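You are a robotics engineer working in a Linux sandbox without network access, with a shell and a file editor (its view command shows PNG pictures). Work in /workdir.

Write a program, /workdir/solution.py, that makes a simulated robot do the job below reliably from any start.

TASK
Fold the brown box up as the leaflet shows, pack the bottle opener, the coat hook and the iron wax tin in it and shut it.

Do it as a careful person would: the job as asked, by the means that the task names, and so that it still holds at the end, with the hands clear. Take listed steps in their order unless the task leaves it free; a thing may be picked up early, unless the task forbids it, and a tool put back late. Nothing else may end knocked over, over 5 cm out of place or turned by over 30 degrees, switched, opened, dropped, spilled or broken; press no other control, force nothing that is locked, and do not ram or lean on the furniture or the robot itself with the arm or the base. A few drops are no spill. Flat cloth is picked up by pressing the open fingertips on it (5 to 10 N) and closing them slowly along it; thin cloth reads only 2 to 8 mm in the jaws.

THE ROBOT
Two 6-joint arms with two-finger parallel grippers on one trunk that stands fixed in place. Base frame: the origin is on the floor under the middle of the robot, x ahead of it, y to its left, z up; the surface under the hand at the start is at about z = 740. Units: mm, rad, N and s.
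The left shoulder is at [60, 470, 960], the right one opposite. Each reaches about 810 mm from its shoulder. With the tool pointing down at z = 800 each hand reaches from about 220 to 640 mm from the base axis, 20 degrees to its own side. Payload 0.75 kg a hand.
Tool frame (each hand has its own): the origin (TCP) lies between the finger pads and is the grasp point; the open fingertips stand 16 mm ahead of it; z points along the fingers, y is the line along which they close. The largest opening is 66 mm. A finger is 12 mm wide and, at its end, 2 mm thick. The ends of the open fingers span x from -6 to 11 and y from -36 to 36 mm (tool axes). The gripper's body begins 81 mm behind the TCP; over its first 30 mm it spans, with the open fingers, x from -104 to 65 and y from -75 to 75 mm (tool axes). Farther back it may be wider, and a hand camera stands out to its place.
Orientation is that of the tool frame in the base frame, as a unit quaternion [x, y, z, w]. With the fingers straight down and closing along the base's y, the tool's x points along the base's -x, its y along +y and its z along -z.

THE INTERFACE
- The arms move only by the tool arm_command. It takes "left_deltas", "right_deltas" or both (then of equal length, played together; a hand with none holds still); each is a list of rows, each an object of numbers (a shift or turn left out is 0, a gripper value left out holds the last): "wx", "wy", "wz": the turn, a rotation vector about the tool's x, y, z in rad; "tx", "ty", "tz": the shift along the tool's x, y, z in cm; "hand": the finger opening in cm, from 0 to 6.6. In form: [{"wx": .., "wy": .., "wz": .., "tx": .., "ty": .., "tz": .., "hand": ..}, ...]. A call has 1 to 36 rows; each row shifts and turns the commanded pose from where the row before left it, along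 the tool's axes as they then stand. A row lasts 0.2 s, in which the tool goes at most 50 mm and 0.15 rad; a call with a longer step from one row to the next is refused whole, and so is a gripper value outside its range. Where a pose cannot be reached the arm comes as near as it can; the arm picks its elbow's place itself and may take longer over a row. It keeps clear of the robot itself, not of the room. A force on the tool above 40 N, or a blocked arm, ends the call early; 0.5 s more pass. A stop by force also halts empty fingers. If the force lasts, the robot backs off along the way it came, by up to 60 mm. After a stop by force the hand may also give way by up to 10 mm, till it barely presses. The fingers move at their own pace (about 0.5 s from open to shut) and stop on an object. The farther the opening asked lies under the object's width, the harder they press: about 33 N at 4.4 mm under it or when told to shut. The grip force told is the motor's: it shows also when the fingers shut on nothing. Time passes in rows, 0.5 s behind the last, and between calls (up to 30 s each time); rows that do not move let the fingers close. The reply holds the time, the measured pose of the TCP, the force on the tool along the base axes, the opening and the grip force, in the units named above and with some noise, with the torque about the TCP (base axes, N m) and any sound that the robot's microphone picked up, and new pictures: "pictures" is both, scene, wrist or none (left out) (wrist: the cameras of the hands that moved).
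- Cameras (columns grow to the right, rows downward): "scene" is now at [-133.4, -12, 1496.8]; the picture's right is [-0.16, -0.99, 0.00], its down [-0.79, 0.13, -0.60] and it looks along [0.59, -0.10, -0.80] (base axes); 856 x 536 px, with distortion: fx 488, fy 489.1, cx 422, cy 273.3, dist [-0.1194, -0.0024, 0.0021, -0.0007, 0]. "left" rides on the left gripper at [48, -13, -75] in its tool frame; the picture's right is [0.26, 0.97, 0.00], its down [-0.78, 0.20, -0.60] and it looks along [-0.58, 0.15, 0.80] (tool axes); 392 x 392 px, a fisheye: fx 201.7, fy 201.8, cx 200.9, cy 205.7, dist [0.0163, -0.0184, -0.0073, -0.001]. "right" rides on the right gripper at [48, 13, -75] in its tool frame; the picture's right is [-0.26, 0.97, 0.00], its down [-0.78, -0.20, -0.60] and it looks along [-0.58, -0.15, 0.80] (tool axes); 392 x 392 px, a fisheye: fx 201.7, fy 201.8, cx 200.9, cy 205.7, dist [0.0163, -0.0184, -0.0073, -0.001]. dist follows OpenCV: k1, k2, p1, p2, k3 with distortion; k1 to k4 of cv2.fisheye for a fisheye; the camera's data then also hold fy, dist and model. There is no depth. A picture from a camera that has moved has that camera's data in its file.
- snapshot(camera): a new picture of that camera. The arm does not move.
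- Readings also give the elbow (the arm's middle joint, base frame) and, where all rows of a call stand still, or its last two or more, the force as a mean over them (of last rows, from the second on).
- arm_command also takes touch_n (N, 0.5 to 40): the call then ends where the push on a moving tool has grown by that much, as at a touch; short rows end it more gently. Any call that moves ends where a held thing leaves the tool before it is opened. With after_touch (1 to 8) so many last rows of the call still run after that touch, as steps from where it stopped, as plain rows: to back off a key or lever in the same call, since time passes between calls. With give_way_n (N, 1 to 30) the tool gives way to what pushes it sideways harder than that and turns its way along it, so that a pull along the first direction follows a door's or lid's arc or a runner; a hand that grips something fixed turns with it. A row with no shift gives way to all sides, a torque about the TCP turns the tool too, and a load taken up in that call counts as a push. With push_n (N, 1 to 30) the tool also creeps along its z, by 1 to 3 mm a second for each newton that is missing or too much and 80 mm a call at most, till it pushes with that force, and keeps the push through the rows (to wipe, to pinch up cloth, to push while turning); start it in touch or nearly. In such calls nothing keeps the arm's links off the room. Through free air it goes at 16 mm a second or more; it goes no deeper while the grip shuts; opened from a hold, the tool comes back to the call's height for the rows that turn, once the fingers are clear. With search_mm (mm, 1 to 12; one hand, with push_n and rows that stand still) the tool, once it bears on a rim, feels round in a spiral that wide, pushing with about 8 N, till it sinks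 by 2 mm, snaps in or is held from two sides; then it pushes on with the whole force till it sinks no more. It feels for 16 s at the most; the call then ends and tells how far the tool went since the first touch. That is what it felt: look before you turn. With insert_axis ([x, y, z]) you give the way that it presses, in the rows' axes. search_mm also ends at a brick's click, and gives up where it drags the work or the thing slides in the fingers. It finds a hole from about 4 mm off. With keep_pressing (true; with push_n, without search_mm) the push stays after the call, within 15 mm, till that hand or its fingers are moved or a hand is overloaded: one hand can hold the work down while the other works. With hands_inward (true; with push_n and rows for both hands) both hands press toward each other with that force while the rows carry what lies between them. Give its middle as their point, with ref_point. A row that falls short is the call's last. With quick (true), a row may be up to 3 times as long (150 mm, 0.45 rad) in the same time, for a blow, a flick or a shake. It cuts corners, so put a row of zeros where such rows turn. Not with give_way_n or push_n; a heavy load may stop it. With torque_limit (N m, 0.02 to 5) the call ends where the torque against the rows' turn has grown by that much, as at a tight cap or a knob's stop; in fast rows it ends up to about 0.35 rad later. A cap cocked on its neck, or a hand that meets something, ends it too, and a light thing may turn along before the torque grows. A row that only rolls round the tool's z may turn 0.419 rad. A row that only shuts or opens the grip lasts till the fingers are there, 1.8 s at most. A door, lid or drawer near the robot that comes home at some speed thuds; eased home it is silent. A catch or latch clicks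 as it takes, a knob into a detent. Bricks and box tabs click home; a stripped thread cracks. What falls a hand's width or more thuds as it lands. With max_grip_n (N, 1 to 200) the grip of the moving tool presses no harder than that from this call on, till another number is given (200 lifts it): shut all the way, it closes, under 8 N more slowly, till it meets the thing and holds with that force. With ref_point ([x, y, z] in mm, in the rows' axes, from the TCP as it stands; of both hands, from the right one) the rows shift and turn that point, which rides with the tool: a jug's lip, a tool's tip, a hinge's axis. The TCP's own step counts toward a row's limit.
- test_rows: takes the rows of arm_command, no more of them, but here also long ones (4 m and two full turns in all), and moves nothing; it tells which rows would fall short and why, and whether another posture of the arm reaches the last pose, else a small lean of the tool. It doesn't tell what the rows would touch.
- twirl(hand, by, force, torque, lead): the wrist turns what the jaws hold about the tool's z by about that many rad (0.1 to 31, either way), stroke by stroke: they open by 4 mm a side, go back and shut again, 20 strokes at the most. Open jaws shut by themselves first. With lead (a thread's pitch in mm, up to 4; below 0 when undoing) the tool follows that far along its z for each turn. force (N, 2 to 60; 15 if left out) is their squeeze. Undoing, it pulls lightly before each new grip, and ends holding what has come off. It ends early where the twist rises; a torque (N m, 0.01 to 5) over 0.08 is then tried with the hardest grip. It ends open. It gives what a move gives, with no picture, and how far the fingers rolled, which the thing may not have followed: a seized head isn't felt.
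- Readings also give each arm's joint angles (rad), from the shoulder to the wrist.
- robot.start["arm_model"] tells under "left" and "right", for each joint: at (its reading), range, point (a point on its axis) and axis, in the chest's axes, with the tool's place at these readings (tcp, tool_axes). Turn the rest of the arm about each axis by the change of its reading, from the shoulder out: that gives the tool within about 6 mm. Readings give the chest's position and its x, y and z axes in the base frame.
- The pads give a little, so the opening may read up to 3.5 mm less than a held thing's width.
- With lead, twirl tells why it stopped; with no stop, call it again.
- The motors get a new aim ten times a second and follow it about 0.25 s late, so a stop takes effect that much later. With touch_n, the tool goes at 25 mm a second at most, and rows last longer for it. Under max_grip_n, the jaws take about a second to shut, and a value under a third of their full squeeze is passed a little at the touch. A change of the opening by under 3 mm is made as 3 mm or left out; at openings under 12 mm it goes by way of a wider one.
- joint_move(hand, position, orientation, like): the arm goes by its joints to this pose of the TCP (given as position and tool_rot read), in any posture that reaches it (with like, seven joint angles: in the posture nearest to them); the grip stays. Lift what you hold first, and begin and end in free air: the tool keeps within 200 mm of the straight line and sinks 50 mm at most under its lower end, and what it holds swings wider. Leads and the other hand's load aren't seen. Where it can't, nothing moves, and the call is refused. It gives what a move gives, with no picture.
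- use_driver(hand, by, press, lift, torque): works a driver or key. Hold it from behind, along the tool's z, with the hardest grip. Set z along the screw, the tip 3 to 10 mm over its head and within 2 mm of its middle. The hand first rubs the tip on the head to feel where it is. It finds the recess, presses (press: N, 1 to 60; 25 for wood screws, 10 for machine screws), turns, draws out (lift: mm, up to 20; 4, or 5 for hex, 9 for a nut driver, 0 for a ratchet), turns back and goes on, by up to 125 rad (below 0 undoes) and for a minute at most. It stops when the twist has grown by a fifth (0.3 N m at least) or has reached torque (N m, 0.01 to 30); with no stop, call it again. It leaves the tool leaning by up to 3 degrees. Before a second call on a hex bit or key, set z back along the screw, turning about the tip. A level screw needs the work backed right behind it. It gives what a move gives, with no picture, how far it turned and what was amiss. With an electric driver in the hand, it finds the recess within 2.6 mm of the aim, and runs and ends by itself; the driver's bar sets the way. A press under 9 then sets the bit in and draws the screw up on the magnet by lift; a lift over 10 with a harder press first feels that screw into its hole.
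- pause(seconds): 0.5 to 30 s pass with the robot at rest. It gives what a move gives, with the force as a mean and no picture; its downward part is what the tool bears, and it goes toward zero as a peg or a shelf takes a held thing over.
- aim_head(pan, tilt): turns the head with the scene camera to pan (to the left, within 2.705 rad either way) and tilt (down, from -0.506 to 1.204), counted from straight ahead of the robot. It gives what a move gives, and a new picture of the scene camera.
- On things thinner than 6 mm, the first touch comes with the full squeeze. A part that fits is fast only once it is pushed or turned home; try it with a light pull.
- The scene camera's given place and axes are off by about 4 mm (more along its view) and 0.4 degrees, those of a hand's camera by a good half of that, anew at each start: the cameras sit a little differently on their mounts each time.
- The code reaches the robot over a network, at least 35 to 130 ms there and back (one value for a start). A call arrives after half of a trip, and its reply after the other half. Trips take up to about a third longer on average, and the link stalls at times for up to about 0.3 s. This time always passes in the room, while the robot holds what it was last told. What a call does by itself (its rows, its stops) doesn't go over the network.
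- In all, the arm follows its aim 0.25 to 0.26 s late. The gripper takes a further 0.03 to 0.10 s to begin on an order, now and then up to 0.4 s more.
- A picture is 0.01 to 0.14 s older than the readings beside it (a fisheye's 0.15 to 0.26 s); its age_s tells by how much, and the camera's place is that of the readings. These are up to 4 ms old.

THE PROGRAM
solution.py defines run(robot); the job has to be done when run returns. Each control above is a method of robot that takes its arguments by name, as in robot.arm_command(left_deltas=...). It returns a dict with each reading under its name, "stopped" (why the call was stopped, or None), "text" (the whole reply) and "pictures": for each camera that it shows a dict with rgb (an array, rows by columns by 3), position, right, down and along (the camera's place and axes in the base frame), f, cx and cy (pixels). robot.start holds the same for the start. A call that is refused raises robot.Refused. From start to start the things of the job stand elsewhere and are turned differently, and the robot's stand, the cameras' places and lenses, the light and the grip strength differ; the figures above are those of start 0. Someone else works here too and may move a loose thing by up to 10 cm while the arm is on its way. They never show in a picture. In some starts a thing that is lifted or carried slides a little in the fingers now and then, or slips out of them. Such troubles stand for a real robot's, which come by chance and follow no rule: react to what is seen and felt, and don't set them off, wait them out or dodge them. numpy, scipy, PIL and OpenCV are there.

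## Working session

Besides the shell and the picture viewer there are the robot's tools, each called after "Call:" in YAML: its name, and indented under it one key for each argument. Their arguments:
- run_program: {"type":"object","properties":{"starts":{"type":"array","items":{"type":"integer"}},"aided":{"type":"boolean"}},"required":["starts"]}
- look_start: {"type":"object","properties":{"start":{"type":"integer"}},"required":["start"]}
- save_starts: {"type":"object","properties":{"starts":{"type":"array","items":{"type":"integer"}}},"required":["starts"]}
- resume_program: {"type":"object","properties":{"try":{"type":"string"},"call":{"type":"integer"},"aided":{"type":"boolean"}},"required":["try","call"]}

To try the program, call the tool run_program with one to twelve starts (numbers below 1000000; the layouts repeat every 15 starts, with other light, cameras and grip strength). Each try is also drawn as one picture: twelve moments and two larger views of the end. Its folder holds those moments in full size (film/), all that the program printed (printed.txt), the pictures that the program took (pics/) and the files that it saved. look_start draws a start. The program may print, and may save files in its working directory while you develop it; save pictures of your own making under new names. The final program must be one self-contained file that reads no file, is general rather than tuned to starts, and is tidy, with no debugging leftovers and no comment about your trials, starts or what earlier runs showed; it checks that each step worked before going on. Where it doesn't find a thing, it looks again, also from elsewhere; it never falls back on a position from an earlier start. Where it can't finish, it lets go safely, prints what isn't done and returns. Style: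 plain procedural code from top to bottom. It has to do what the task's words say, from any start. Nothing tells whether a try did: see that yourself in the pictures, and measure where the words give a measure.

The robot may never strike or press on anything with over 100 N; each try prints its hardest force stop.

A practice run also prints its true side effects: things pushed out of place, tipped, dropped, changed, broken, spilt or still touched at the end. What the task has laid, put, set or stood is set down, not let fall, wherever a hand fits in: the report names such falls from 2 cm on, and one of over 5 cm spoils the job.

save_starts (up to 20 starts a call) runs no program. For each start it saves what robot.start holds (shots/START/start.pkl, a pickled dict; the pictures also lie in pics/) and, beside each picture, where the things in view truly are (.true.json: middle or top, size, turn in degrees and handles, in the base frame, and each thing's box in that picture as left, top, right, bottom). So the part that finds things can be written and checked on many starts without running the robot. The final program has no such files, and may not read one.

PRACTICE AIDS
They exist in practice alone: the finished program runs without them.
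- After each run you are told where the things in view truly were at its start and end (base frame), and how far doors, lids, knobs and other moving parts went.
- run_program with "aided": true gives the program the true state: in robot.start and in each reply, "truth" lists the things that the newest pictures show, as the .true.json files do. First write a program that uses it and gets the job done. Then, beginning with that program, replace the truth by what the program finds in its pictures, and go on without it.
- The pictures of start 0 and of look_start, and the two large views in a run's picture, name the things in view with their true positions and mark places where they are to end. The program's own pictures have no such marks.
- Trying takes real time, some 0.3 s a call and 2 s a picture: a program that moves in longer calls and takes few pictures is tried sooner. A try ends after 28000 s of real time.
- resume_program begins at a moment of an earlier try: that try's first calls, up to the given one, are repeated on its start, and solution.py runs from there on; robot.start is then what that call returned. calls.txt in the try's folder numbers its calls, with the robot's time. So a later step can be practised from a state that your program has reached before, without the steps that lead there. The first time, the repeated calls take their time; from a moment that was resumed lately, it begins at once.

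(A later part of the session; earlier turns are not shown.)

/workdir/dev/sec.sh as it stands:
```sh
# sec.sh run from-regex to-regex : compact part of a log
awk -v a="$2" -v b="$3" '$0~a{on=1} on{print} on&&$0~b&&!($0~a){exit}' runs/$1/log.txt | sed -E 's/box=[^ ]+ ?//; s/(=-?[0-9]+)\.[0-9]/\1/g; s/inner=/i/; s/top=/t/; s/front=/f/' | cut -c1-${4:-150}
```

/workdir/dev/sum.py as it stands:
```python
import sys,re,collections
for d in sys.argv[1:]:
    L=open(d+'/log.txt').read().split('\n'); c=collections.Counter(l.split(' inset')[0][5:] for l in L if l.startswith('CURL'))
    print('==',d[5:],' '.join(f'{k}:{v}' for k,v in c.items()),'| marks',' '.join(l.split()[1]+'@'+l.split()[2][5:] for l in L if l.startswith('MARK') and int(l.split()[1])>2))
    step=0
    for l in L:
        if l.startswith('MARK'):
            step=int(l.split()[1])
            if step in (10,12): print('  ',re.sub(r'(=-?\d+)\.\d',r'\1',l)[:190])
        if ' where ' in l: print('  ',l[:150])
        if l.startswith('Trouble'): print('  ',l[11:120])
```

Call:
run_program:
  starts: [18,21,24,26,28]
  aided: true

```text
start 18: the program ran to its end; ended at 1250 s after 712 calls; force stops 0; side effects: none; picture: runs/077_start18/film.png
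truly, at the start (base frame, mm): brown box middle [419.0, 82.0, 741.0], turned -3.0 degrees; bottle opener middle [387.0, -159.0, 748.0], turned -87.0 degrees; brown box inside top [419.0, 84.0, 743.0], turned -3.0 degrees; coat hook middle [484.0, -299.0, 749.0], turned -64.0 degrees; iron wax tin middle [283.0, -265.0, 749.0], turned 41.0 degrees; brown box left side middle [303.0, 87.0, 741.0], turned to 0.0 degrees (shut 90.0, open 0.0); brown box left front ear middle [299.0, -15.0, 741.0], turned to -0.0 degrees (shut 90.0, open 0.0); brown box left back ear middle [308.0, 188.0, 741.0], turned to 0.0 degrees (shut 90.0, open 0.0); brown box front wall middle [415.0, -19.0, 741.0], turned to -0.0 degrees (shut 90.0, open 0.0); brown box back wall middle [424.0, 183.0, 741.0], turned to -0.0 degrees (shut 90.0, open 0.0); brown box wall top middle [414.0, -47.0, 741.0], turned to -0.0 degrees (shut 90.0, open 0.0); brown box inner wall middle [413.0, -74.0, 741.0], turned to -0.0 degrees (shut 90.0, open 0.0); brown box right side middle [535.0, 77.0, 741.0], turned to 0.0 degrees (shut 90.0, open 0.0); brown box left lid wing middle [323.0, 287.0, 741.0], turned to 0.0 degrees (shut 90.0, open 0.0); brown box right front ear middle [531.0, -25.0, 741.0], turned to -0.0 degrees (shut 90.0, open 0.0); brown box lid middle [428.0, 279.0, 741.0], turned to 0.0 degrees (shut 90.0, open 0.0)
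truly, at the end (base frame, mm): brown box middle [343.0, 41.0, 741.0], turned 0.0 degrees; brown box inside top [343.0, 42.0, 743.0], turned 0.0 degrees; iron wax tin middle [342.0, 22.0, 752.0], turned 101.0 degrees; brown box back wall middle [343.0, 118.0, 766.0], turned to 87.7 degrees (shut 90.0, open 0.0); brown box left back ear middle [279.0, 114.0, 766.0], turned to 90.5 degrees (shut 90.0, open 0.0); brown box right back ear middle [407.0, 113.0, 766.0], turned to 90.6 degrees (shut 90.0, open 0.0); scrap tray middle [427.0, -680.0, 752.0], turned -90.0 degrees; brown box lid middle [343.0, 48.0, 788.0], turned to 94.4 degrees (shut 90.0, open 0.0); brown box wall top middle [342.0, -33.0, 791.0], turned to 81.7 degrees (shut 90.0, open 0.0); brown box left lid wing middle [256.0, 46.0, 769.0], turned to 90.5 degrees (shut 90.0, open 0.0); brown box right lid wing middle [430.0, 44.0, 769.0], turned to 87.9 degrees (shut 90.0, open 0.0); brown box left side middle [251.0, 41.0, 766.0], turned to 89.8 degrees (shut 90.0, open 0.0); brown box front wall middle [342.0, -36.0, 766.0], turned to 89.5 degrees (shut 90.0, open 0.0); brown box right side middle [434.0, 40.0, 766.0], turned to 89.7 degrees (shut 90.0, open 0.0); brown box inner wall middle [342.0, -29.0, 767.0], turned to 97.4 degrees (shut 90.0, open 0.0)
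truly, parts that move: brown box left side turns from 90 (shut) to 0 (open) degrees: 0 at the start, 0 to 153.2 on the way, 89.8 at the end; brown box left front ear turns from 90 (shut) to 0 (open) degrees: -0 at the start, -53.1 to 145.9 on the way, 89.6 at the end; brown box left back ear turns from 90 (shut) to 0 (open) degrees: 0 at the start, -53.1 to 157.3 on the way, 90.5 at the end; brown box front wall turns from 90 (shut) to 0 (open) degrees: -0 at the start, -0.6 to 90.6 on the way, 89.5 at the end; brown box back wall turns from 90 (shut) to 0 (open) degrees: -0 at the start, -1 to 90.6 on the way, 87.7 at the end; brown box wall top turns from 90 (shut) to 0 (open) degrees: -0 at the start, -0.2 to 98.3 on the way, 81.7 at the end; brown box inner wall turns from 90 (shut) to 0 (open) degrees: -0 at the start, -1.4 to 109.7 on the way, 97.4 at the end; brown box right side turns from 90 (shut) to 0 (open) degrees: 0 at the start, 0 to 147.4 on the way, 89.7 at the end
The box is folded, packed and shut.

start 21: the program ran to its end; ended at 1179 s after 677 calls; force stops 0; side effects: none; picture: runs/077_start21/film.png
truly, at the start (base frame, mm): brown box middle [399.0, 69.0, 741.0], turned 5.0 degrees; bottle opener middle [433.0, -167.0, 748.0], turned 175.0 degrees; brown box inside top [398.0, 71.0, 743.0], turned 5.0 degrees; coat hook middle [636.0, -250.0, 749.0], turned 56.0 degrees; iron wax tin middle [413.0, -251.0, 749.0], turned -52.0 degrees; brown box left side middle [283.0, 59.0, 741.0], turned to 0.0 degrees (shut 90.0, open 0.0); brown box inner wall middle [412.0, -87.0, 741.0], turned to -0.0 degrees (shut 90.0, open 0.0); brown box left front ear middle [292.0, -43.0, 741.0], turned to -0.0 degrees (shut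 90.0, open 0.0); brown box left back ear middle [274.0, 160.0, 741.0], turned to 0.0 degrees (shut 90.0, open 0.0); brown box wall top middle [410.0, -60.0, 741.0], turned to -0.0 degrees (shut 90.0, open 0.0); brown box front wall middle [407.0, -32.0, 741.0], turned to -0.0 degrees (shut 90.0, open 0.0); brown box back wall middle [390.0, 170.0, 741.0], turned to -0.0 degrees (shut 90.0, open 0.0); brown box left lid wing middle [276.0, 260.0, 741.0], turned to 0.0 degrees (shut 90.0, open 0.0); brown box right front ear middle [523.0, -23.0, 741.0], turned to -0.0 degrees (shut 90.0, open 0.0); brown box right side middle [514.0, 79.0, 741.0], turned to 0.0 degrees (shut 90.0, open 0.0); brown box lid middle [382.0, 266.0, 741.0], turned to 0.0 degrees (shut 90.0, open 0.0)
truly, at the end (base frame, mm): brown box middle [346.0, 40.0, 741.0], turned 0.0 degrees; bottle opener middle [294.0, 44.0, 751.0], turned 89.0 degrees; brown box inside top [346.0, 42.0, 743.0], turned 0.0 degrees; brown box back wall middle [346.0, 118.0, 766.0], turned to 87.6 degrees (shut 90.0, open 0.0); brown box left back ear middle [282.0, 114.0, 766.0], turned to 89.4 degrees (shut 90.0, open 0.0); brown box right back ear middle [411.0, 113.0, 766.0], turned to 90.4 degrees (shut 90.0, open 0.0); brown box lid middle [346.0, 47.0, 788.0], turned to 94.3 degrees (shut 90.0, open 0.0); brown box wall top middle [346.0, -33.0, 791.0], turned to 80.8 degrees (shut 90.0, open 0.0); brown box left lid wing middle [259.0, 45.0, 769.0], turned to 90.0 degrees (shut 90.0, open 0.0); brown box front wall middle [346.0, -37.0, 766.0], turned to 89.5 degrees (shut 90.0, open 0.0); scrap tray middle [477.0, -730.0, 752.0], turned -90.0 degrees; brown box right lid wing middle [433.0, 44.0, 769.0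], turned to 89.8 degrees (shut 90.0, open 0.0); brown box left side middle [254.0, 41.0, 766.0], turned to 89.6 degrees (shut 90.0, open 0.0); brown box inner wall middle [346.0, -29.0, 767.0], turned to 98.3 degrees (shut 90.0, open 0.0); brown box right side middle [438.0, 40.0, 766.0], turned to 89.6 degrees (shut 90.0, open 0.0); brown box lid flap middle [346.0, -25.0, 765.0], turned to 85.4 degrees (shut 90.0, open 0.0)
truly, parts that move: brown box left side turns from 90 (shut) to 0 (open) degrees: 0 at the start, 0 to 146.7 on the way, 89.6 at the end; brown box inner wall turns from 90 (shut) to 0 (open) degrees: -0 at the start, -0 to 110.8 on the way, 98.3 at the end; brown box left front ear turns from 90 (shut) to 0 (open) degrees: -0 at the start, -27.9 to 146.3 on the way, 89.6 at the end; brown box left back ear turns from 90 (shut) to 0 (open) degrees: 0 at the start, -27.9 to 157.9 on the way, 89.4 at the end; brown box wall top turns from 90 (shut) to 0 (open) degrees: -0 at the start, -0.2 to 98.4 on the way, 80.8 at the end; brown box front wall turns from 90 (shut) to 0 (open) degrees: -0 at the start, -4.3 to 90.6 on the way, 89.5 at the end; brown box back wall turns from 90 (shut) to 0 (open) degrees: -0 at the start, -0.9 to 90.6 on the way, 87.6 at the end; brown box left lid wing turns from 90 (shut) to 0 (open) degrees: 0 at the start, 0 to 154.1 on the way, 90 at the end
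The box is folded, packed and shut.

start 24: the program ran to its end; ended at 1179 s after 649 calls; force stops 0; side effects: none; picture: runs/077_start24/film.png
truly, at the start (base frame, mm): brown box middle [410.0, 57.0, 741.0], turned 7.0 degrees; bottle opener middle [505.0, -203.0, 748.0], turned -104.0 degrees; brown box inside top [410.0, 58.0, 743.0], turned 7.0 degrees; coat hook middle [374.0, -240.0, 749.0], turned 39.0 degrees; iron wax tin middle [659.0, -203.0, 749.0], turned 107.0 degrees; brown box left side middle [295.0, 43.0, 741.0], turned to 0.0 degrees (shut 90.0, open 0.0); brown box left back ear middle [283.0, 143.0, 741.0], turned to 0.0 degrees (shut 90.0, open 0.0); brown box back wall middle [398.0, 157.0, 741.0], turned to -0.0 degrees (shut 90.0, open 0.0); brown box left front ear middle [308.0, -59.0, 741.0], turned to -0.0 degrees (shut 90.0, open 0.0); brown box front wall middle [423.0, -44.0, 741.0], turned to -0.0 degrees (shut 90.0, open 0.0); brown box left lid wing middle [281.0, 243.0, 741.0], turned to 0.0 degrees (shut 90.0, open 0.0); brown box lid middle [387.0, 253.0, 741.0], turned to 0.0 degrees (shut 90.0, open 0.0); brown box wall top middle [426.0, -72.0, 741.0], turned to -0.0 degrees (shut 90.0, open 0.0); brown box right side middle [526.0, 71.0, 741.0], turned to 0.0 degrees (shut 90.0, open 0.0); brown box right back ear middle [513.0, 171.0, 741.0], turned to 0.0 degrees (shut 90.0, open 0.0); brown box inner wall middle [429.0, -99.0, 741.0], turned to -0.0 degrees (shut 90.0, open 0.0)
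truly, at the end (base frame, mm): brown box middle [341.0, 41.0, 741.0], turned 0.0 degrees; brown box inside top [341.0, 43.0, 743.0], turned 0.0 degrees; coat hook middle [366.0, 46.0, 752.0], turned -89.0 degrees; brown box back wall middle [341.0, 119.0, 766.0], turned to 87.5 degrees (shut 90.0, open 0.0); brown box left back ear middle [277.0, 114.0, 766.0], turned to 89.9 degrees (shut 90.0, open 0.0); brown box right back ear middle [405.0, 114.0, 766.0], turned to 89.8 degrees (shut 90.0, open 0.0); brown box lid middle [341.0, 48.0, 789.0], turned to 93.7 degrees (shut 90.0, open 0.0); brown box wall top middle [340.0, -33.0, 791.0], turned to 82.7 degrees (shut 90.0, open 0.0); brown box left lid wing middle [254.0, 46.0, 770.0], turned to 90.2 degrees (shut 90.0, open 0.0); brown box right lid wing middle [427.0, 45.0, 770.0], turned to 91.0 degrees (shut 90.0, open 0.0); brown box left side middle [249.0, 41.0, 766.0], turned to 89.6 degrees (shut 90.0, open 0.0); brown box front wall middle [340.0, -36.0, 766.0], turned to 89.5 degrees (shut 90.0, open 0.0); brown box right side middle [432.0, 41.0, 766.0], turned to 89.6 degrees (shut 90.0, open 0.0); brown box inner wall middle [340.0, -29.0, 767.0], turned to 96.4 degrees (shut 90.0, open 0.0); scrap tray middle [477.0, -730.0, 752.0], turned -90.0 degrees; brown box lid flap middle [340.0, -24.0, 767.0], turned to 86.0 degrees (shut 90.0, open 0.0)
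truly, parts that move: brown box left side turns from 90 (shut) to 0 (open) degrees: 0 at the start, 0 to 148.4 on the way, 89.6 at the end; brown box left back ear turns from 90 (shut) to 0 (open) degrees: 0 at the start, -28.6 to 157.7 on the way, 89.9 at the end; brown box back wall turns from 90 (shut) to 0 (open) degrees: -0 at the start, -0.9 to 90.6 on the way, 87.5 at the end; brown box left front ear turns from 90 (shut) to 0 (open) degrees: -0 at the start, -28.1 to 147.7 on the way, 89.6 at the end; brown box front wall turns from 90 (shut) to 0 (open) degrees: -0 at the start, -1.3 to 90.6 on the way, 89.5 at the end; brown box left lid wing turns from 90 (shut) to 0 (open) degrees: 0 at the start, 0 to 155.7 on the way, 90.2 at the end; brown box lid turns from 90 (shut) to 0 (open) degrees: 0 at the start, -0.6 to 93.7 on the way, 93.7 at the end; brown box wall top turns from 90 (shut) to 0 (open) degrees: -0 at the start, -0.2 to 98.4 on the way, 82.7 at the end
The box is folded, packed and shut.

start 26: the program ran to its end; ended at 1441 s after 803 calls; force stops 0; side effects: none; picture: runs/077_start26/film.png
truly, at the start (base frame, mm): brown box middle [424.0, 92.0, 741.0], turned -15.0 degrees; bottle opener middle [414.0, -218.0, 748.0], turned 165.0 degrees; brown box inside top [424.0, 93.0, 743.0], turned -15.0 degrees; coat hook middle [531.0, -126.0, 749.0], turned 5.0 degrees; iron wax tin middle [593.0, -215.0, 749.0], turned 67.0 degrees; brown box left side middle [312.0, 123.0, 741.0], turned to 0.0 degrees (shut 90.0, open 0.0); brown box left front ear middle [284.0, 24.0, 741.0], turned to -0.0 degrees (shut 90.0, open 0.0); brown box front wall middle [397.0, -6.0, 741.0], turned to -0.0 degrees (shut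 90.0, open 0.0); brown box wall top middle [389.0, -33.0, 741.0], turned to -0.0 degrees (shut 90.0, open 0.0); brown box inner wall middle [382.0, -59.0, 741.0], turned to 0.0 degrees (shut 90.0, open 0.0); brown box left back ear middle [339.0, 220.0, 741.0], turned to 0.0 degrees (shut 90.0, open 0.0); brown box back wall middle [451.0, 189.0, 741.0], turned to -0.0 degrees (shut 90.0, open 0.0); brown box right side middle [536.0, 61.0, 741.0], turned to 0.0 degrees (shut 90.0, open 0.0); brown box right front ear middle [508.0, -38.0, 741.0], turned to -0.0 degrees (shut 90.0, open 0.0); brown box right back ear middle [562.0, 158.0, 741.0], turned to 0.0 degrees (shut 90.0, open 0.0); brown box left lid wing middle [375.0, 313.0, 741.0], turned to 0.0 degrees (shut 90.0, open 0.0)
truly, at the end (base frame, mm): brown box middle [339.0, 37.0, 741.0], turned -1.0 degrees; brown box inside top [339.0, 39.0, 743.0], turned -1.0 degrees; scrap tray middle [427.0, -630.0, 752.0], turned -90.0 degrees; brown box back wall middle [341.0, 114.0, 766.0], turned to 89.2 degrees (shut 90.0, open 0.0); brown box left back ear middle [276.0, 112.0, 766.0], turned to 89.5 degrees (shut 90.0, open 0.0); brown box right back ear middle [405.0, 109.0, 766.0], turned to 91.8 degrees (shut 90.0, open 0.0); brown box lid middle [339.0, 43.0, 787.0], turned to 93.4 degrees (shut 90.0, open 0.0); brown box wall top middle [338.0, -36.0, 791.0], turned to 80.5 degrees (shut 90.0, open 0.0); brown box front wall middle [338.0, -40.0, 766.0], turned to 89.5 degrees (shut 90.0, open 0.0); brown box left lid wing middle [252.0, 42.0, 768.0], turned to 89.5 degrees (shut 90.0, open 0.0); brown box inner wall middle [338.0, -33.0, 768.0], turned to 98.6 degrees (shut 90.0, open 0.0); brown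 box left side middle [248.0, 39.0, 766.0], turned to 89.5 degrees (shut 90.0, open 0.0); brown box right lid wing middle [424.0, 39.0, 769.0], turned to 96.6 degrees (shut 90.0, open 0.0); brown box right side middle [431.0, 36.0, 766.0], turned to 89.7 degrees (shut 90.0, open 0.0)
truly, parts that move: brown box left side turns from 90 (shut) to 0 (open) degrees: 0 at the start, 0 to 147.6 on the way, 89.5 at the end; brown box left front ear turns from 90 (shut) to 0 (open) degrees: -0 at the start, -29.8 to 147.5 on the way, 89.6 at the end; brown box front wall turns from 90 (shut) to 0 (open) degrees: -0 at the start, -0.3 to 90.5 on the way, 89.5 at the end; brown box wall top turns from 90 (shut) to 0 (open) degrees: -0 at the start, -0.2 to 98.1 on the way, 80.5 at the end; brown box inner wall turns from 90 (shut) to 0 (open) degrees: 0 at the start, -1.2 to 109.8 on the way, 98.6 at the end; brown box left back ear turns from 90 (shut) to 0 (open) degrees: 0 at the start, -30.4 to 158 on the way, 89.5 at the end; brown box back wall turns from 90 (shut) to 0 (open) degrees: -0 at the start, -0.4 to 90.6 on the way, 89.2 at the end; brown box right side turns from 90 (shut) to 0 (open) degrees: 0 at the start, 0 to 148.1 on the way, 89.7 at the end
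Trouble in folding the wings: the box is out of the left hand's reach
The box is folded, packed and shut.

start 28: the program ran to its end; ended at 1206 s after 663 calls; force stops 0; side effects: none; picture: runs/077_start28/film.png
truly, at the start (base frame, mm): brown box middle [413.0, 79.0, 741.0], turned 10.0 degrees; bottle opener middle [403.0, -243.0, 748.0], turned 6.0 degrees; brown box inside top [413.0, 81.0, 743.0], turned 10.0 degrees; coat hook middle [646.0, -157.0, 749.0], turned 73.0 degrees; iron wax tin middle [570.0, -294.0, 749.0], turned -35.0 degrees; brown box back wall middle [395.0, 179.0, 741.0], turned to -0.0 degrees (shut 90.0, open 0.0); brown box left back ear middle [281.0, 158.0, 741.0], turned to 0.0 degrees (shut 90.0, open 0.0); brown box left side middle [299.0, 59.0, 741.0], turned to 0.0 degrees (shut 90.0, open 0.0); brown box right back ear middle [510.0, 199.0, 741.0], turned to 0.0 degrees (shut 90.0, open 0.0); brown box right side middle [528.0, 100.0, 741.0], turned to 0.0 degrees (shut 90.0, open 0.0); brown box lid middle [378.0, 273.0, 741.0], turned to 0.0 degrees (shut 90.0, open 0.0); brown box front wall middle [431.0, -20.0, 741.0], turned to -0.0 degrees (shut 90.0, open 0.0); brown box left lid wing middle [274.0, 258.0, 741.0], turned to 0.0 degrees (shut 90.0, open 0.0); brown box wall top middle [436.0, -48.0, 741.0], turned to -0.0 degrees (shut 90.0, open 0.0); brown box right lid wing middle [482.0, 295.0, 741.0], turned to 0.0 degrees (shut 90.0, open 0.0); brown box left front ear middle [317.0, -42.0, 741.0], turned to -0.0 degrees (shut 90.0, open 0.0)
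truly, at the end (base frame, mm): brown box middle [341.0, 38.0, 741.0], turned 0.0 degrees; bottle opener middle [292.0, 41.0, 751.0], turned 90.0 degrees; brown box inside top [341.0, 40.0, 743.0], turned 0.0 degrees; iron wax tin middle [343.0, 20.0, 752.0], turned 56.0 degrees; brown box back wall middle [341.0, 116.0, 766.0], turned to 87.7 degrees (shut 90.0, open 0.0); brown box left back ear middle [277.0, 111.0, 766.0], turned to 91.1 degrees (shut 90.0, open 0.0); brown box right back ear middle [405.0, 111.0, 766.0], turned to 91.2 degrees (shut 90.0, open 0.0); brown box lid middle [341.0, 45.0, 789.0], turned to 93.5 degrees (shut 90.0, open 0.0); brown box wall top middle [340.0, -35.0, 791.0], turned to 81.8 degrees (shut 90.0, open 0.0); brown box left lid wing middle [254.0, 43.0, 770.0], turned to 90.5 degrees (shut 90.0, open 0.0); brown box front wall middle [340.0, -39.0, 766.0], turned to 89.5 degrees (shut 90.0, open 0.0); brown box right lid wing middle [427.0, 42.0, 770.0], turned to 93.4 degrees (shut 90.0, open 0.0); brown box left side middle [249.0, 39.0, 766.0], turned to 89.8 degrees (shut 90.0, open 0.0); brown box left front ear middle [278.0, -35.0, 766.0], turned to 89.6 degrees (shut 90.0, open 0.0); brown box inner wall middle [340.0, -31.0, 767.0], turned to 97.2 degrees (shut 90.0, open 0.0); scrap tray middle [477.0, -730.0, 752.0], turned -90.0 degrees
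truly, parts that move: brown box back wall turns from 90 (shut) to 0 (open) degrees: -0 at the start, -0.5 to 90.7 on the way, 87.7 at the end; brown box left back ear turns from 90 (shut) to 0 (open) degrees: 0 at the start, -26.4 to 158.2 on the way, 91.1 at the end; brown box left side turns from 90 (shut) to 0 (open) degrees: 0 at the start, 0 to 147.2 on the way, 89.8 at the end; brown box right back ear turns from 90 (shut) to 0 (open) degrees: 0 at the start, -23.7 to 157.3 on the way, 91.2 at the end; brown box right side turns from 90 (shut) to 0 (open) degrees: 0 at the start, 0 to 146.5 on the way, 89.8 at the end; brown box lid turns from 90 (shut) to 0 (open) degrees: 0 at the start, -0.9 to 93.5 on the way, 93.5 at the end; brown box front wall turns from 90 (shut) to 0 (open) degrees: -0 at the start, -1.2 to 90.6 on the way, 89.5 at the end; brown box left lid wing turns from 90 (shut) to 0 (open) degrees: 0 at the start, 0 to 156 on the way, 90.5 at the end
The box is folded, packed and shut.
```

```bash
cd /workdir; cp -r src src_077; python3 dev/sum.py runs/077_start* | cut -c1-220; sh dev/sec.sh 077_start21 'MARK 8' 'MARK 10' 110 | grep -v '^ *[0-9]*l .* g[0-9.]*/[0-9]* *$'; awk '/Trouble in folding the wings/{exit} {a[NR]=$0} END{for(i=NR-12;i<=NR;i++) print a[i]}' runs/077_start26/log.txt | cut -c1-150; grep -A4 'Trouble in folding the wings' runs/077_start26/log.txt | cut -c1-150
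```

```text
== 077_start18 near:3 far:4 top:2 near wing:2 far wing:4 | marks 3@82 4@238 5@293 6@360 7@413 8@537 9@568 10@591 11@672 12@712
   MARK 10 call=591 t=1054 box=362,89,0/0/0 back=39 front=89 inner=97 nbe=92 nfe=89 nw=90 near=89 flap=58 fbe=92 ffe=89 fw=87 far=88 top=81
   MARK 12 call=712 t=1250 box=343,41,0/0/0 back=87 front=89 inner=97 nbe=90 nfe=89 nw=90 near=89 lid=94 flap=85 fbe=90 ffe=89 fw=87 far=89 top=81
== 077_start21 near:3 far:3 top:1 near wing:2 far wing:3 | marks 3@82 4@218 5@273 6@325 7@372 8@485 9@516 10@539 11@637 12@677
   MARK 10 call=539 t=963 box=365,89,0/-1/0 back=39 front=89 inner=98 nbe=93 nfe=89 nw=90 near=89 flap=58 fbe=91 ffe=89 fw=90 far=88 top=80
   MARK 12 call=677 t=1179 box=346,40,0/0/0 back=87 front=89 inner=98 nbe=89 nfe=89 nw=90 near=89 lid=94 flap=85 fbe=90 ffe=89 fw=89 far=89 top=80
== 077_start24 near:2 far:3 top:1 near wing:2 far wing:3 | marks 3@81 4@206 5@261 6@312 7@359 8@474 9@505 10@528 11@609 12@649
   MARK 10 call=528 t=977 box=361,86,0/0/0 back=39 front=89 inner=96 nbe=92 nfe=89 nw=90 near=89 flap=58 fbe=92 ffe=89 fw=91 far=88 top=82
   MARK 12 call=649 t=1178 box=341,41,0/0/0 back=87 front=89 inner=96 nbe=89 nfe=89 nw=90 near=89 lid=93 flap=86 fbe=89 ffe=89 fw=91 far=89 top=82
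== 077_start26 near:3 far:5 top:2 near wing:3 far wing:6 | marks 3@82 4@249 5@304 6@373 7@423 8@611 9@642 10@665 11@763 12@803
   folding the wings: the box is out of the left hand's reach
   #550 where ['fold_wings:959', 'fold_over:799', 'curl:746', 'least_lean:306'] 
   MARK 10 call=665 t=1220 box=359,88,0/0/0 back=40 front=89 inner=98 nbe=93 nfe=89 nw=89 near=89 flap=58 fbe=92 ffe=89 fw=96 far=88 top=80
   MARK 12 call=803 t=1441 box=339,37,0/-1/0 back=89 front=89 inner=98 nbe=89 nfe=89 nw=89 near=89 lid=93 flap=86 fbe=91 ffe=89 fw=96 far=89 top=80
== 077_start28 near:2 far:3 top:1 near wing:2 far wing:3 | marks 3@82 4@204 5@259 6@310 7@354 8@470 9@501 10@524 11@623 12@663
   MARK 10 call=524 t=966 box=360,87,0/-1/0 back=40 front=89 inner=97 nbe=92 nfe=89 nw=90 near=88 flap=57 fbe=92 ffe=89 fw=93 far=88 top=81
   MARK 12 call=663 t=1206 box=341,38,0/0/0 back=87 front=89 inner=97 nbe=91 nfe=89 nw=90 near=89 lid=93 flap=86 fbe=91 ffe=89 fw=93 far=89 top=81
MARK 8 call=485 t=852 
#488 seen 448 0.005 0.95 [371.4  59.2   1.7] 
#497 seen 386 0.009 0.76 [364.8  90.6  -0.6] 
 504l [-86 212 23] e[1 -1 -0] F2 g2.2/17 nw=90
 505l [-86 145 120] e[0 1 -2] F-4 g2.1/17 back=45 nw=89 lid=7
 507l [-86 191 77] e[1 -1 -1] F-2 g2.1/17 back=22 lid=2
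 509l [-86 191 77] e[2 1 -1] F-3 g30.1/0 back=16
#516 seen 340 0.007 0.97 [363.3  89.1  -1.1] back:15.5 lid=-0
MARK 9 call=516 t=908 
#519 seen 631 0.006 0.97 [363.3  89.2  -1. ] 
 525l [0 275 64] e[-1 -1 -1] F1 g2.2/32 back=15 flap=21
 526l [0 241 93] e[1 1 -0] F2 g2.2/18 back=21 lid=3 flap=101
 528l [0 54 201] e[1 2 4] F1 g2.2/17 back=83 lid=11 flap=44
#529 held back=85 lid=9
 530l [0 202 158] e[1 1 0] F-1 g2.1/17 back=45 lid=1 flap=59
 532l [0 202 158] e[-1 2 -1] F-0 g30.4/1 back=40 lid=0 flap=59
#539 seen 341 0.008 0.96 [362.7  88.9  -0.7] back:41.4 back=39
MARK 10 call=539 t=963 back=39 f89 i98 nbe=93 nfe=89 nw=90 near=89 flap=58 fbe=91 ffe=89 fw=90 far=88 t80
CURL far wing inset 22 stage 0 fold 1 lean 0
 537l [98 208 2] e[0 0 -1] F27 g66.0/0 
 538l [98 208 2] e[1 -0 -1] F24 g66.0/0 
 539l [98 208 2] e[0 -0 -1] F23 g66.0/0 
 540l [98 208 2] e[1 -0 -1] F24 g66.0/0 
 541l [98 208 1] e[1 -1 -1] F24 g66.0/1 
   tips 1.985517907775261 -0.7752577654626975 -2.8/0.32
 542l [98 208 1] e[2 -1 -1] F24 g62.6/10 box=355,60,1/-3/0
 543l [96 208 2] e[3 -0 -0] F16 g62.6/9 fw=3.5
 544l [86 208 26] e[-4 1 -7] F21 g44.2/0 box=356,60,1/-2/0 fw=2.1
#545 held box=355,60,1/-2/0
#550 seen 490 0.015 0.89 [352.8  64.1  -3.6] far wing:2.2 box=349,64,1/-3/0

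Trouble in folding the wings: the box is out of the left hand's reach
#550 where ['fold_wings:959', 'fold_over:799', 'curl:746', 'least_lean:306'] 
#557 seen 570 0.017 0.90 [353.3  63.8  -3.4] far wing:2.4 
#566 seen 362 0.013 0.69 [366.8  54.1  -0.3] box=361,55,0/0/0
CURL far wing inset 22 stage 0 fold 2 lean 0
```

View /workdir/runs/077_start26/film.png

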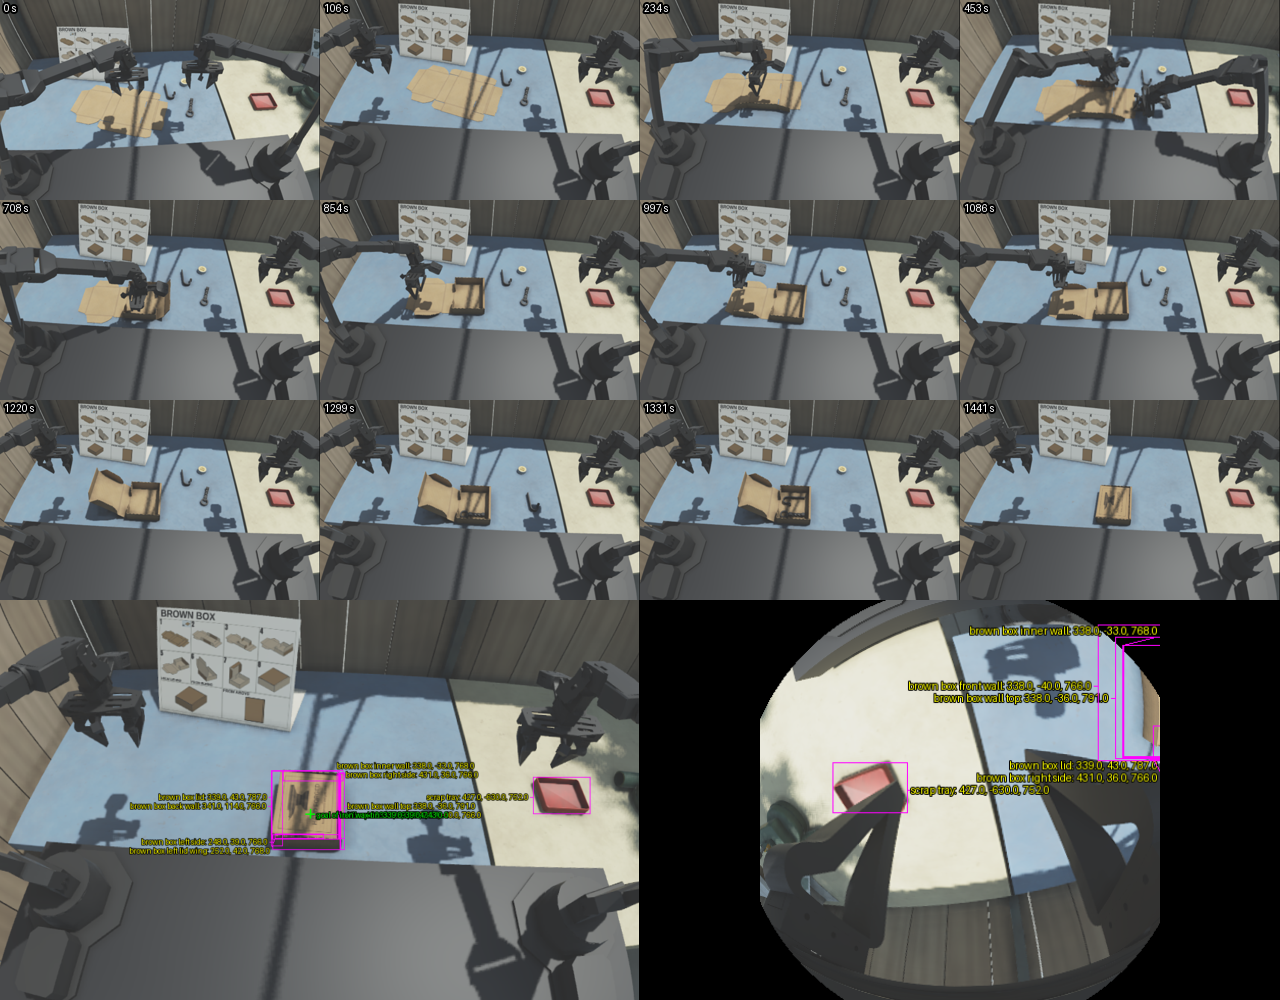

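```bash
cd /workdir; cat src/h_pack.py; for r in 18 21 24 26 28; do sh dev/sec.sh 077_start$r 'MARK 10' 'MARK 11' 140 | grep -v ' seen \|MARK' | head -12; done
```

```text
# ---------------------------------------------------------------- packing

def arc(a, b, radius, begin, end):
    return [(a + radius * np.cos(t), b + radius * np.sin(t)) for t in np.radians(np.linspace(begin, end, 13))]


# Seen from above, each thing is a few strokes (points, width). It is gripped at a point across a width, and has
# its place (u, v, turn) in the box.
THINGS = {
    "bottle opener": SimpleNamespace(strokes=[([(-51, 0), (14, 0)], 16), (arc(38.5, 0, 15.5, 0, 360), 9)],
                                     grip=(3, 0), width=13, place=(-46, 4, 90)),
    "coat hook": SimpleNamespace(strokes=[([(51, 21), *arc(-33, 2, 19, 90, 270), (-19, -17), (-19, -22)], 9)],
                                 grip=(-4, 21), width=5, place=(31, 4, -90)),
    "iron wax tin": SimpleNamespace(strokes=[([(0, 0), (0, 0)], 52)], grip=(0, 0), width=48, place=(3, -18, 90)),
}
BESIDE_BOX, PACKING_PLACE = (170, 780, -460, 120), (345, 40)
# Where the right hand looks from (x, y, turn) when the head's picture (None) does not show a thing.
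LOOKOUTS = [None, (330, -190, 180), (480, -230, 0), (330, -330, 150), (400, -120, -70)]


def thing_shape(name, turn, step, size, wider=0):
    shape = np.zeros((2 * size + 1, 2 * size + 1), np.uint8)
    for points, width in THINGS[name].strokes:
        cells = np.array(points, float) @ about_z(turn)[:2, :2].T / step + size
        cv2.polylines(shape, [np.round(16 * cells[:, ::-1]).astype(np.int32, order="C")], False, 255,
                      int((width + wider) / step), cv2.LINE_AA, 4)
    return shape.astype(np.float32) / 255


def clear_of_fingers(view):
    """The part of a hand's picture that its open fingers and the lens's rim leave free."""
    clear = (view.bright > 5).astype(np.uint8)
    if view.arm:
        place, axes = true_pose(view.arm, view.q)
        for finger in (-1, 1):
            corners = [(2 + x * (7 + 0.33 * depth), finger * y, 18 - depth)
                       for depth in (0, 30, 60, 85) for x in (-1, 1) for y in (31 + 0.1 * depth, 38 + 0.45 * depth)]
            cv2.fillConvexPoly(clear, cv2.convexHull(project(view, place + np.array(corners) @ axes.T).astype(np.int32)), 0)
    return clear


def find_things(view, names, area, on_card=False):
    """Lay the things' shapes on what differs in colour from the table or the card: for each, how well it fits and its pose."""
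    step, size = 1.5, 48
    clear = clear_of_fingers(view) & (on_card or silhouette(view) == 0)
    (tone, places), (bright, _), (clear, _) = (from_above(view, image, step, TABLE + 9, area) for image in (view.tone, view.bright, clear))
    clear = clear > 0.9
    if on_card:
        tone *= (bright + 10) / np.maximum(bright + 6 - np.percentile(bright[clear], 1), 6)
        likeness = cv2.dilate((0.72 - tone / np.median(tone[clear])) / 0.25, np.ones((3, 3)))
    else:
        tone += 0.07 * np.clip(2 - 2 * bright / np.percentile(bright[clear], 70), 0, 1)
        likeness = (tone - np.percentile(tone[clear], 30) - 0.035) / 0.05
        # What is far wider than any of the things is not the blue table.
        clear &= cv2.morphologyEx((likeness > 0.5).astype(np.uint8), cv2.MORPH_OPEN, np.ones((50, 50))) == 0
    likeness = np.where(clear, np.clip(likeness, 0, 1), 0.3).astype(np.float32)
    likeness = cv2.copyMakeBorder(likeness, size, size, size, size, cv2.BORDER_REPLICATE)
    found = {}
    for name in sorted(names, key=lambda name: -THINGS[name].width):
        def match(turn):
            shape = thing_shape(name, turn, step, size)
            margin = thing_shape(name, turn, step, size, 24) - thing_shape(name, turn, step, size, 8)
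            score = cv2.matchTemplate(likeness, shape / shape.sum() - margin / margin.sum(), cv2.TM_CCORR)
            return score.max(), turn, np.unravel_index(score.argmax(), score.shape)

        turn = max(map(match, range(0, 360, 8)))[1]
        score, turn, (row, column) = max(map(match, np.arange(turn - 6, turn + 7, 1.5)))
        found[name] = score, vec(*places[row, column][:2], turn)
        if score > 0.65:
            likeness[row:row + 2 * size + 1, column:column + 2 * size + 1] *= 1 - thing_shape(name, turn, step, size, 10)
    DEV.like = likeness
    return found


def off_box(place):
    """How far a place lies outside the box's walls."""
    return np.max(np.abs(about_z(box.pose[2])[:2, :2].T @ (place[:2] - box.pose[:2])) - (HALF_LENGTH, HALF_WIDTH))


def on_thing(name, pose, height=3):
    """The place at which a thing with this pose is gripped."""
    return vec(*pose[:2], TABLE + height + CARD * (off_box(pose) < 0)) + about_z(pose[2]) @ vec(*THINGS[name].grip, 0)


def pose_in_box(name):
    u, v, turn = THINGS[name].place
    return vec(*on_box(u, v, 0)[:2], box.pose[2] + turn)


def can_grip(at, axes):
    """Whether the right hand reaches this place and the air above it, with its body off the robot's stand."""
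    body = at + np.array([(-115, 0, -111), (70, 0, -86), (0, 75, -92), (0, -75, -92)]) @ axes.T
    return (np.all((body[:, 0] > 185) | (body[:, 2] > 860)) and
            all(joints_for(right, at + vec(3, 3, height) - axes @ fingertip(0, 0), axes) is not None for height in (0, 80)))


def grip_turns(name, pose):
    """The turns of the hand at which it can take the thing, the least first."""
    turns = range(0, 360, 45) if name == "iron wax tin" else (pose[2], pose[2] + 180)
    return sorted(turns, key=lambda turn: abs((turn + 225) % 360 - 180))


def any_grip(name, pose):
    """The hand's axes for taking a thing where it lies, leaning toward the shoulder as little as will do."""
    at = on_thing(name, pose)
    back = (shoulder(right) - at)[:2] / np.linalg.norm((shoulder(right) - at)[:2])
    for lean in range(0, 50, 3):
        for turn in grip_turns(name, pose):
            if can_grip(at, leaning(turn, *(lean * back))):
                return leaning(turn, *(lean * back))
    raise Trouble(f"the {name} lies out of reach")


def way_into_box(name, pose):
    """The hand's axes and place for taking the thing, and for setting it down in the box, or None."""
    goal = pose_in_box(name)
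    for lean in range(0, 22, 3):
        for end in (box_axes(-90, 0, -lean), box_axes(90, 0, -lean)):
            for begin_turn in range(0, 360, 30) if name == "iron wax tin" else [pose[2]]:
                way = on_thing(name, pose), about_z(begin_turn - goal[2]) @ end, on_thing(name, goal), end
                if can_grip(*way[:2]) and can_grip(*way[2:]):
                    return way
    return None


def way_nearer(name, pose, others):
    """The same for setting it down on a free spot of the table that is easy to reach."""
    axes = any_grip(name, pose)
    spots = [vec(x, y, pose[2]) for x in range(330, 550, 30) for y in range(-310, -170, 30)]
    spots = [spot for spot in spots if can_grip(on_thing(name, spot), axes) and way_into_box(name, spot)]
    if not spots:
        raise Trouble(f"there is no spot to which the {name} can be moved")
    spot = max(spots, key=lambda spot: min([150] + [np.linalg.norm(spot[:2] - other[:2]) for other in others])
               - np.linalg.norm(spot[:2] - (400, -240)) / 20)
    return on_thing(name, pose), axes, on_thing(name, spot), axes


def seek(name, names, attempt):
    """Find a thing on the table, from the head or else from the hand, and make sure of it from right above."""
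    first = attempt // 2
    for lookout in LOOKOUTS[first:] + LOOKOUTS[:first]:
        if lookout:
            view = look_from(right, vec(*lookout[:2], TABLE + 200), leaning(lookout[2]))
        else:
            park(right)
            view = locate()[0]
        found = find_things(view, names, BESIDE_BOX)
        dev("found", *(f"{n[:4]} {s:.2f} {p}" for n, (s, p) in found.items()))
        score, pose = found[name]
        for _ in range(3):
            if score < 0.55:
                break
            way, before = way_into_box(name, pose), pose
            view = look_from(right, on_thing(name, pose, 80), way[1] if way else any_grip(name, pose))
            score, pose = find_things(view, [name], around(pose, 150))[name]
            dev("close", f"{score:.2f}", pose)
            keep("close", view)
            if score > 0.62 and np.linalg.norm(pose[:2] - before[:2]) < 25:
                return pose, [other for key, (fits, other) in found.items() if key != name and fits > 0.55]
    raise Trouble(f"the {name} is not to be seen")


def carry_thing(arm, name, begin, begin_axes, end, end_axes):
    """Take a thing and set it down; gives whether it was still in the fingers then."""
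    width = THINGS[name].width
    gap = min(width + 24, OPEN)

    def holds():
        return width - 5 < read_gap(arm) < width + 5 and read_gap(arm) > 1.2

    begin = begin + vec(0, 0, tip_drop(begin_axes) + gap / 2 * abs(begin_axes[2, 1]))
    end = end + vec(0, 0, tip_drop(end_axes) + gap / 2 * abs(end_axes[2, 1]))
    swing(arm, begin + vec(0, 0, 70), begin_axes, gap)
    move(arm, dict(at=begin + vec(0, 0, 26)), pace=20)
    learn_trim(arm)
    move(arm, dict(at=begin), pace=7)
    if read_tip(arm, 0)[2] < begin[2] + 6:
        move(arm, dict(gap=0.0), pace=OPEN, max_grip_n=30)
        wait(1)
        dev("gripped", read_gap(arm))
    for at, axes in ((begin + vec(0, 0, 72), begin_axes), (end + vec(0, 0, 68), end_axes)):
        if holds():
            swing(arm, at, axes)
    if holds():
        move(arm, dict(at=end + vec(0, 0, 8)), pace=12)
        move(arm, dict(at=end, push=press(3)), pace=3)
        dev("set", read_gap(arm), read_tip(arm, 0) - end)
    done = holds()
    move(arm, dict(gap=min(read_gap(arm) + 14, OPEN)), pace=OPEN)
    wait(0.5)
    rise(arm, 75)
    return done


def pack(name):
    """Put one of the things that still lie on the table into the box, and see that it lies in its place there."""
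    pose, regrips = None, 0
    for attempt in range(8):
        if pose is None:
            pose, others = seek(name, job.unpacked, attempt)
        crowded = 0 < off_box(on_thing(name, pose)) < 48
        place_box(*(PACKING_PLACE + vec(0, 70) * crowded), 18)
        park(left)
        way = None if crowded else way_into_box(name, pose)
        set_down, pose = carry_thing(right, name, *(way or way_nearer(name, pose, others))), None
        if way:
            view = look_from(right, way[2] + vec(0, 0, 80), way[3])
            score, found = find_things(view, [name] + [other for other in THINGS if other not in job.unpacked], around(box.pose, 85), True)[name]
            dev("inside", f"{score:.2f}", found, pose_in_box(name))
            keep("packed", view)
            miss = (found - pose_in_box(name) + 180) % 360 - 180
            astray = score > 0.66 and (np.linalg.norm(miss[:2]) > 12 or abs(miss[2]) > 15 and name != "iron wax tin")
            if (set_down and not astray) or (score > 0.66 and regrips > 1):
                return
            if score > 0.66:
                pose, regrips = found, regrips + 1
    raise Trouble(f"the {name} is not packed")


def pack_things():
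    while job.unpacked:
        locate()
        pack(job.unpacked[0])
        job.unpacked.pop(0)
    park(right)

#595 found iron 0.87 [ 290.  -263.5  358. ] bott 0.93 [ 390.5 -155.5  273.5] coat 0.88 [ 492.5 -298.   297.5] 
#598 close 0.85 [ 392.  -155.5  273.5] 
#614 gripped 15.5 
#618 set 15.5 [-1.5 -1.1 -1.6] 
#624 inside 0.89 [299.5  47.3  89.5] [301.   47.3  90.7] 
#629 found iron 0.87 [ 291.5 -263.5  358. ] coat 0.89 [ 492.5 -298.   297.5] 
#632 close 0.77 [ 494.  -298.   297.5] 
#637 gripped 4.3 
#641 set 4.3 [-1.3 -1.7 -0.9] 
#647 inside 0.83 [373.2  48.2 272. ] [375.2  47.5 -89.4] 
#652 found iron 0.87 [ 290.  -263.5  358. ] 
#655 close 0.88 [ 287.  -263.5  358. ] 
#543 found iron 0.91 [ 417.5 -248.5  358. ] bott 0.93 [ 432.5 -163.   174.5] coat 0.75 [ 639.5 -244.    53. ] 
#546 close 0.88 [ 435.5 -164.5  176. ] 
#562 gripped 15.4 
#566 set 15.4 [-2.2 -2.7 -1.6] 
#572 inside 0.88 [293.5  44.   89.5] [296.5  47.7  89.8] 
#577 found iron 0.91 [ 417.5 -248.5  358. ] coat 0.75 [ 639.5 -244.    53. ] 
#580 close 0.66 [ 638. -244.   53.] 
#585 gripped 4.3 
#589 set 4.3 [-1.1 -0.4 -0.4] 
#595 found iron 0.91 [ 417.5 -248.5  358. ] coat 0.68 [ 539. -310.   51.] 
#598 close 0.71 [ 539.  -310.    49.5] 
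#603 gripped 4.3 
#532 found iron 0.83 [ 671. -202.  358.] bott 0.85 [ 507.5 -197.5  256. ] coat 0.69 [ 378.5 -235.    35.5] 
#535 close 0.91 [ 510.5 -199.   256. ] 
#551 gripped 15.6 
#555 set 15.6 [-2.  -0.9  0.7] 
#561 inside 0.88 [295.4  49.2  89.5] [298.4  48.   90.2] 
#566 found iron 0.83 [ 671. -202.  358.] coat 0.69 [ 378.5 -235.    35.5] 
#569 close 0.79 [ 380.  -235.    38.5] 
#574 gripped 4.4 
#578 set 4.4 [-1.4 -0.4 -1.9] 
#584 inside 0.78 [372.8  47.4 272. ] [374.8  48.2 -89.5] back=38
#589 found iron 0.83 [ 671. -202.  358.] 
#592 close 0.92 [ 663.5 -200.5  358. ] 
#669 found iron 0.86 [ 603.5 -214.   358. ] bott 0.93 [ 419.  -215.5  163.5] coat 0.84 [ 537.5 -122.5    3. ] 
#672 close 0.93 [ 423.5 -217.   163.5] 
#688 gripped 15.6 
#692 set 15.6 [-1.9 -1.6  0.2] 
#698 inside 0.90 [295.9  44.6  91. ] [298.8  44.8  90.4] 
#703 found iron 0.86 [ 603.5 -214.   358. ] coat 0.84 [ 537.5 -122.5    3. ] 
#706 close 0.75 [ 540.5 -122.5    5. ] 
#711 gripped 4.4 
#715 set 4.4 [-2.4 -1.9 -1.4] 
#721 found iron 0.85 [ 603.5 -214.   358. ] coat 0.79 [ 386.  -251.5    3. ] 
#724 close 0.79 [ 387.5 -251.5    3. ] 
#729 gripped 4.4 
#528 found iron 0.83 [ 581. -292.  358.] bott 0.91 [ 405.5 -239.5    6.5] coat 0.63 [ 653. -151.   69.] 
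#531 close 0.87 [ 408.5 -241.     6.5] 
#547 gripped 15.6 
#552 set 15.6 [-1.5 -1.9 -0.8] 
#558 inside 0.90 [296.1  45.3  91. ] [297.5  48.1  90.8] 
#563 found iron 0.83 [ 581. -292.  358.] coat 0.63 [ 653. -151.   69.] 
#566 close 0.79 [ 650.  -152.5   70.5] 
#571 gripped 4.4 
#575 set 4.4 [-1.5 -2.4 -2.8] 
#581 found iron 0.82 [ 581.  -293.5  358. ] coat 0.69 [ 389. -250.   69.] 
#584 close 0.76 [ 389.  -251.5   67. ] 
#589 gripped 4.5 
```

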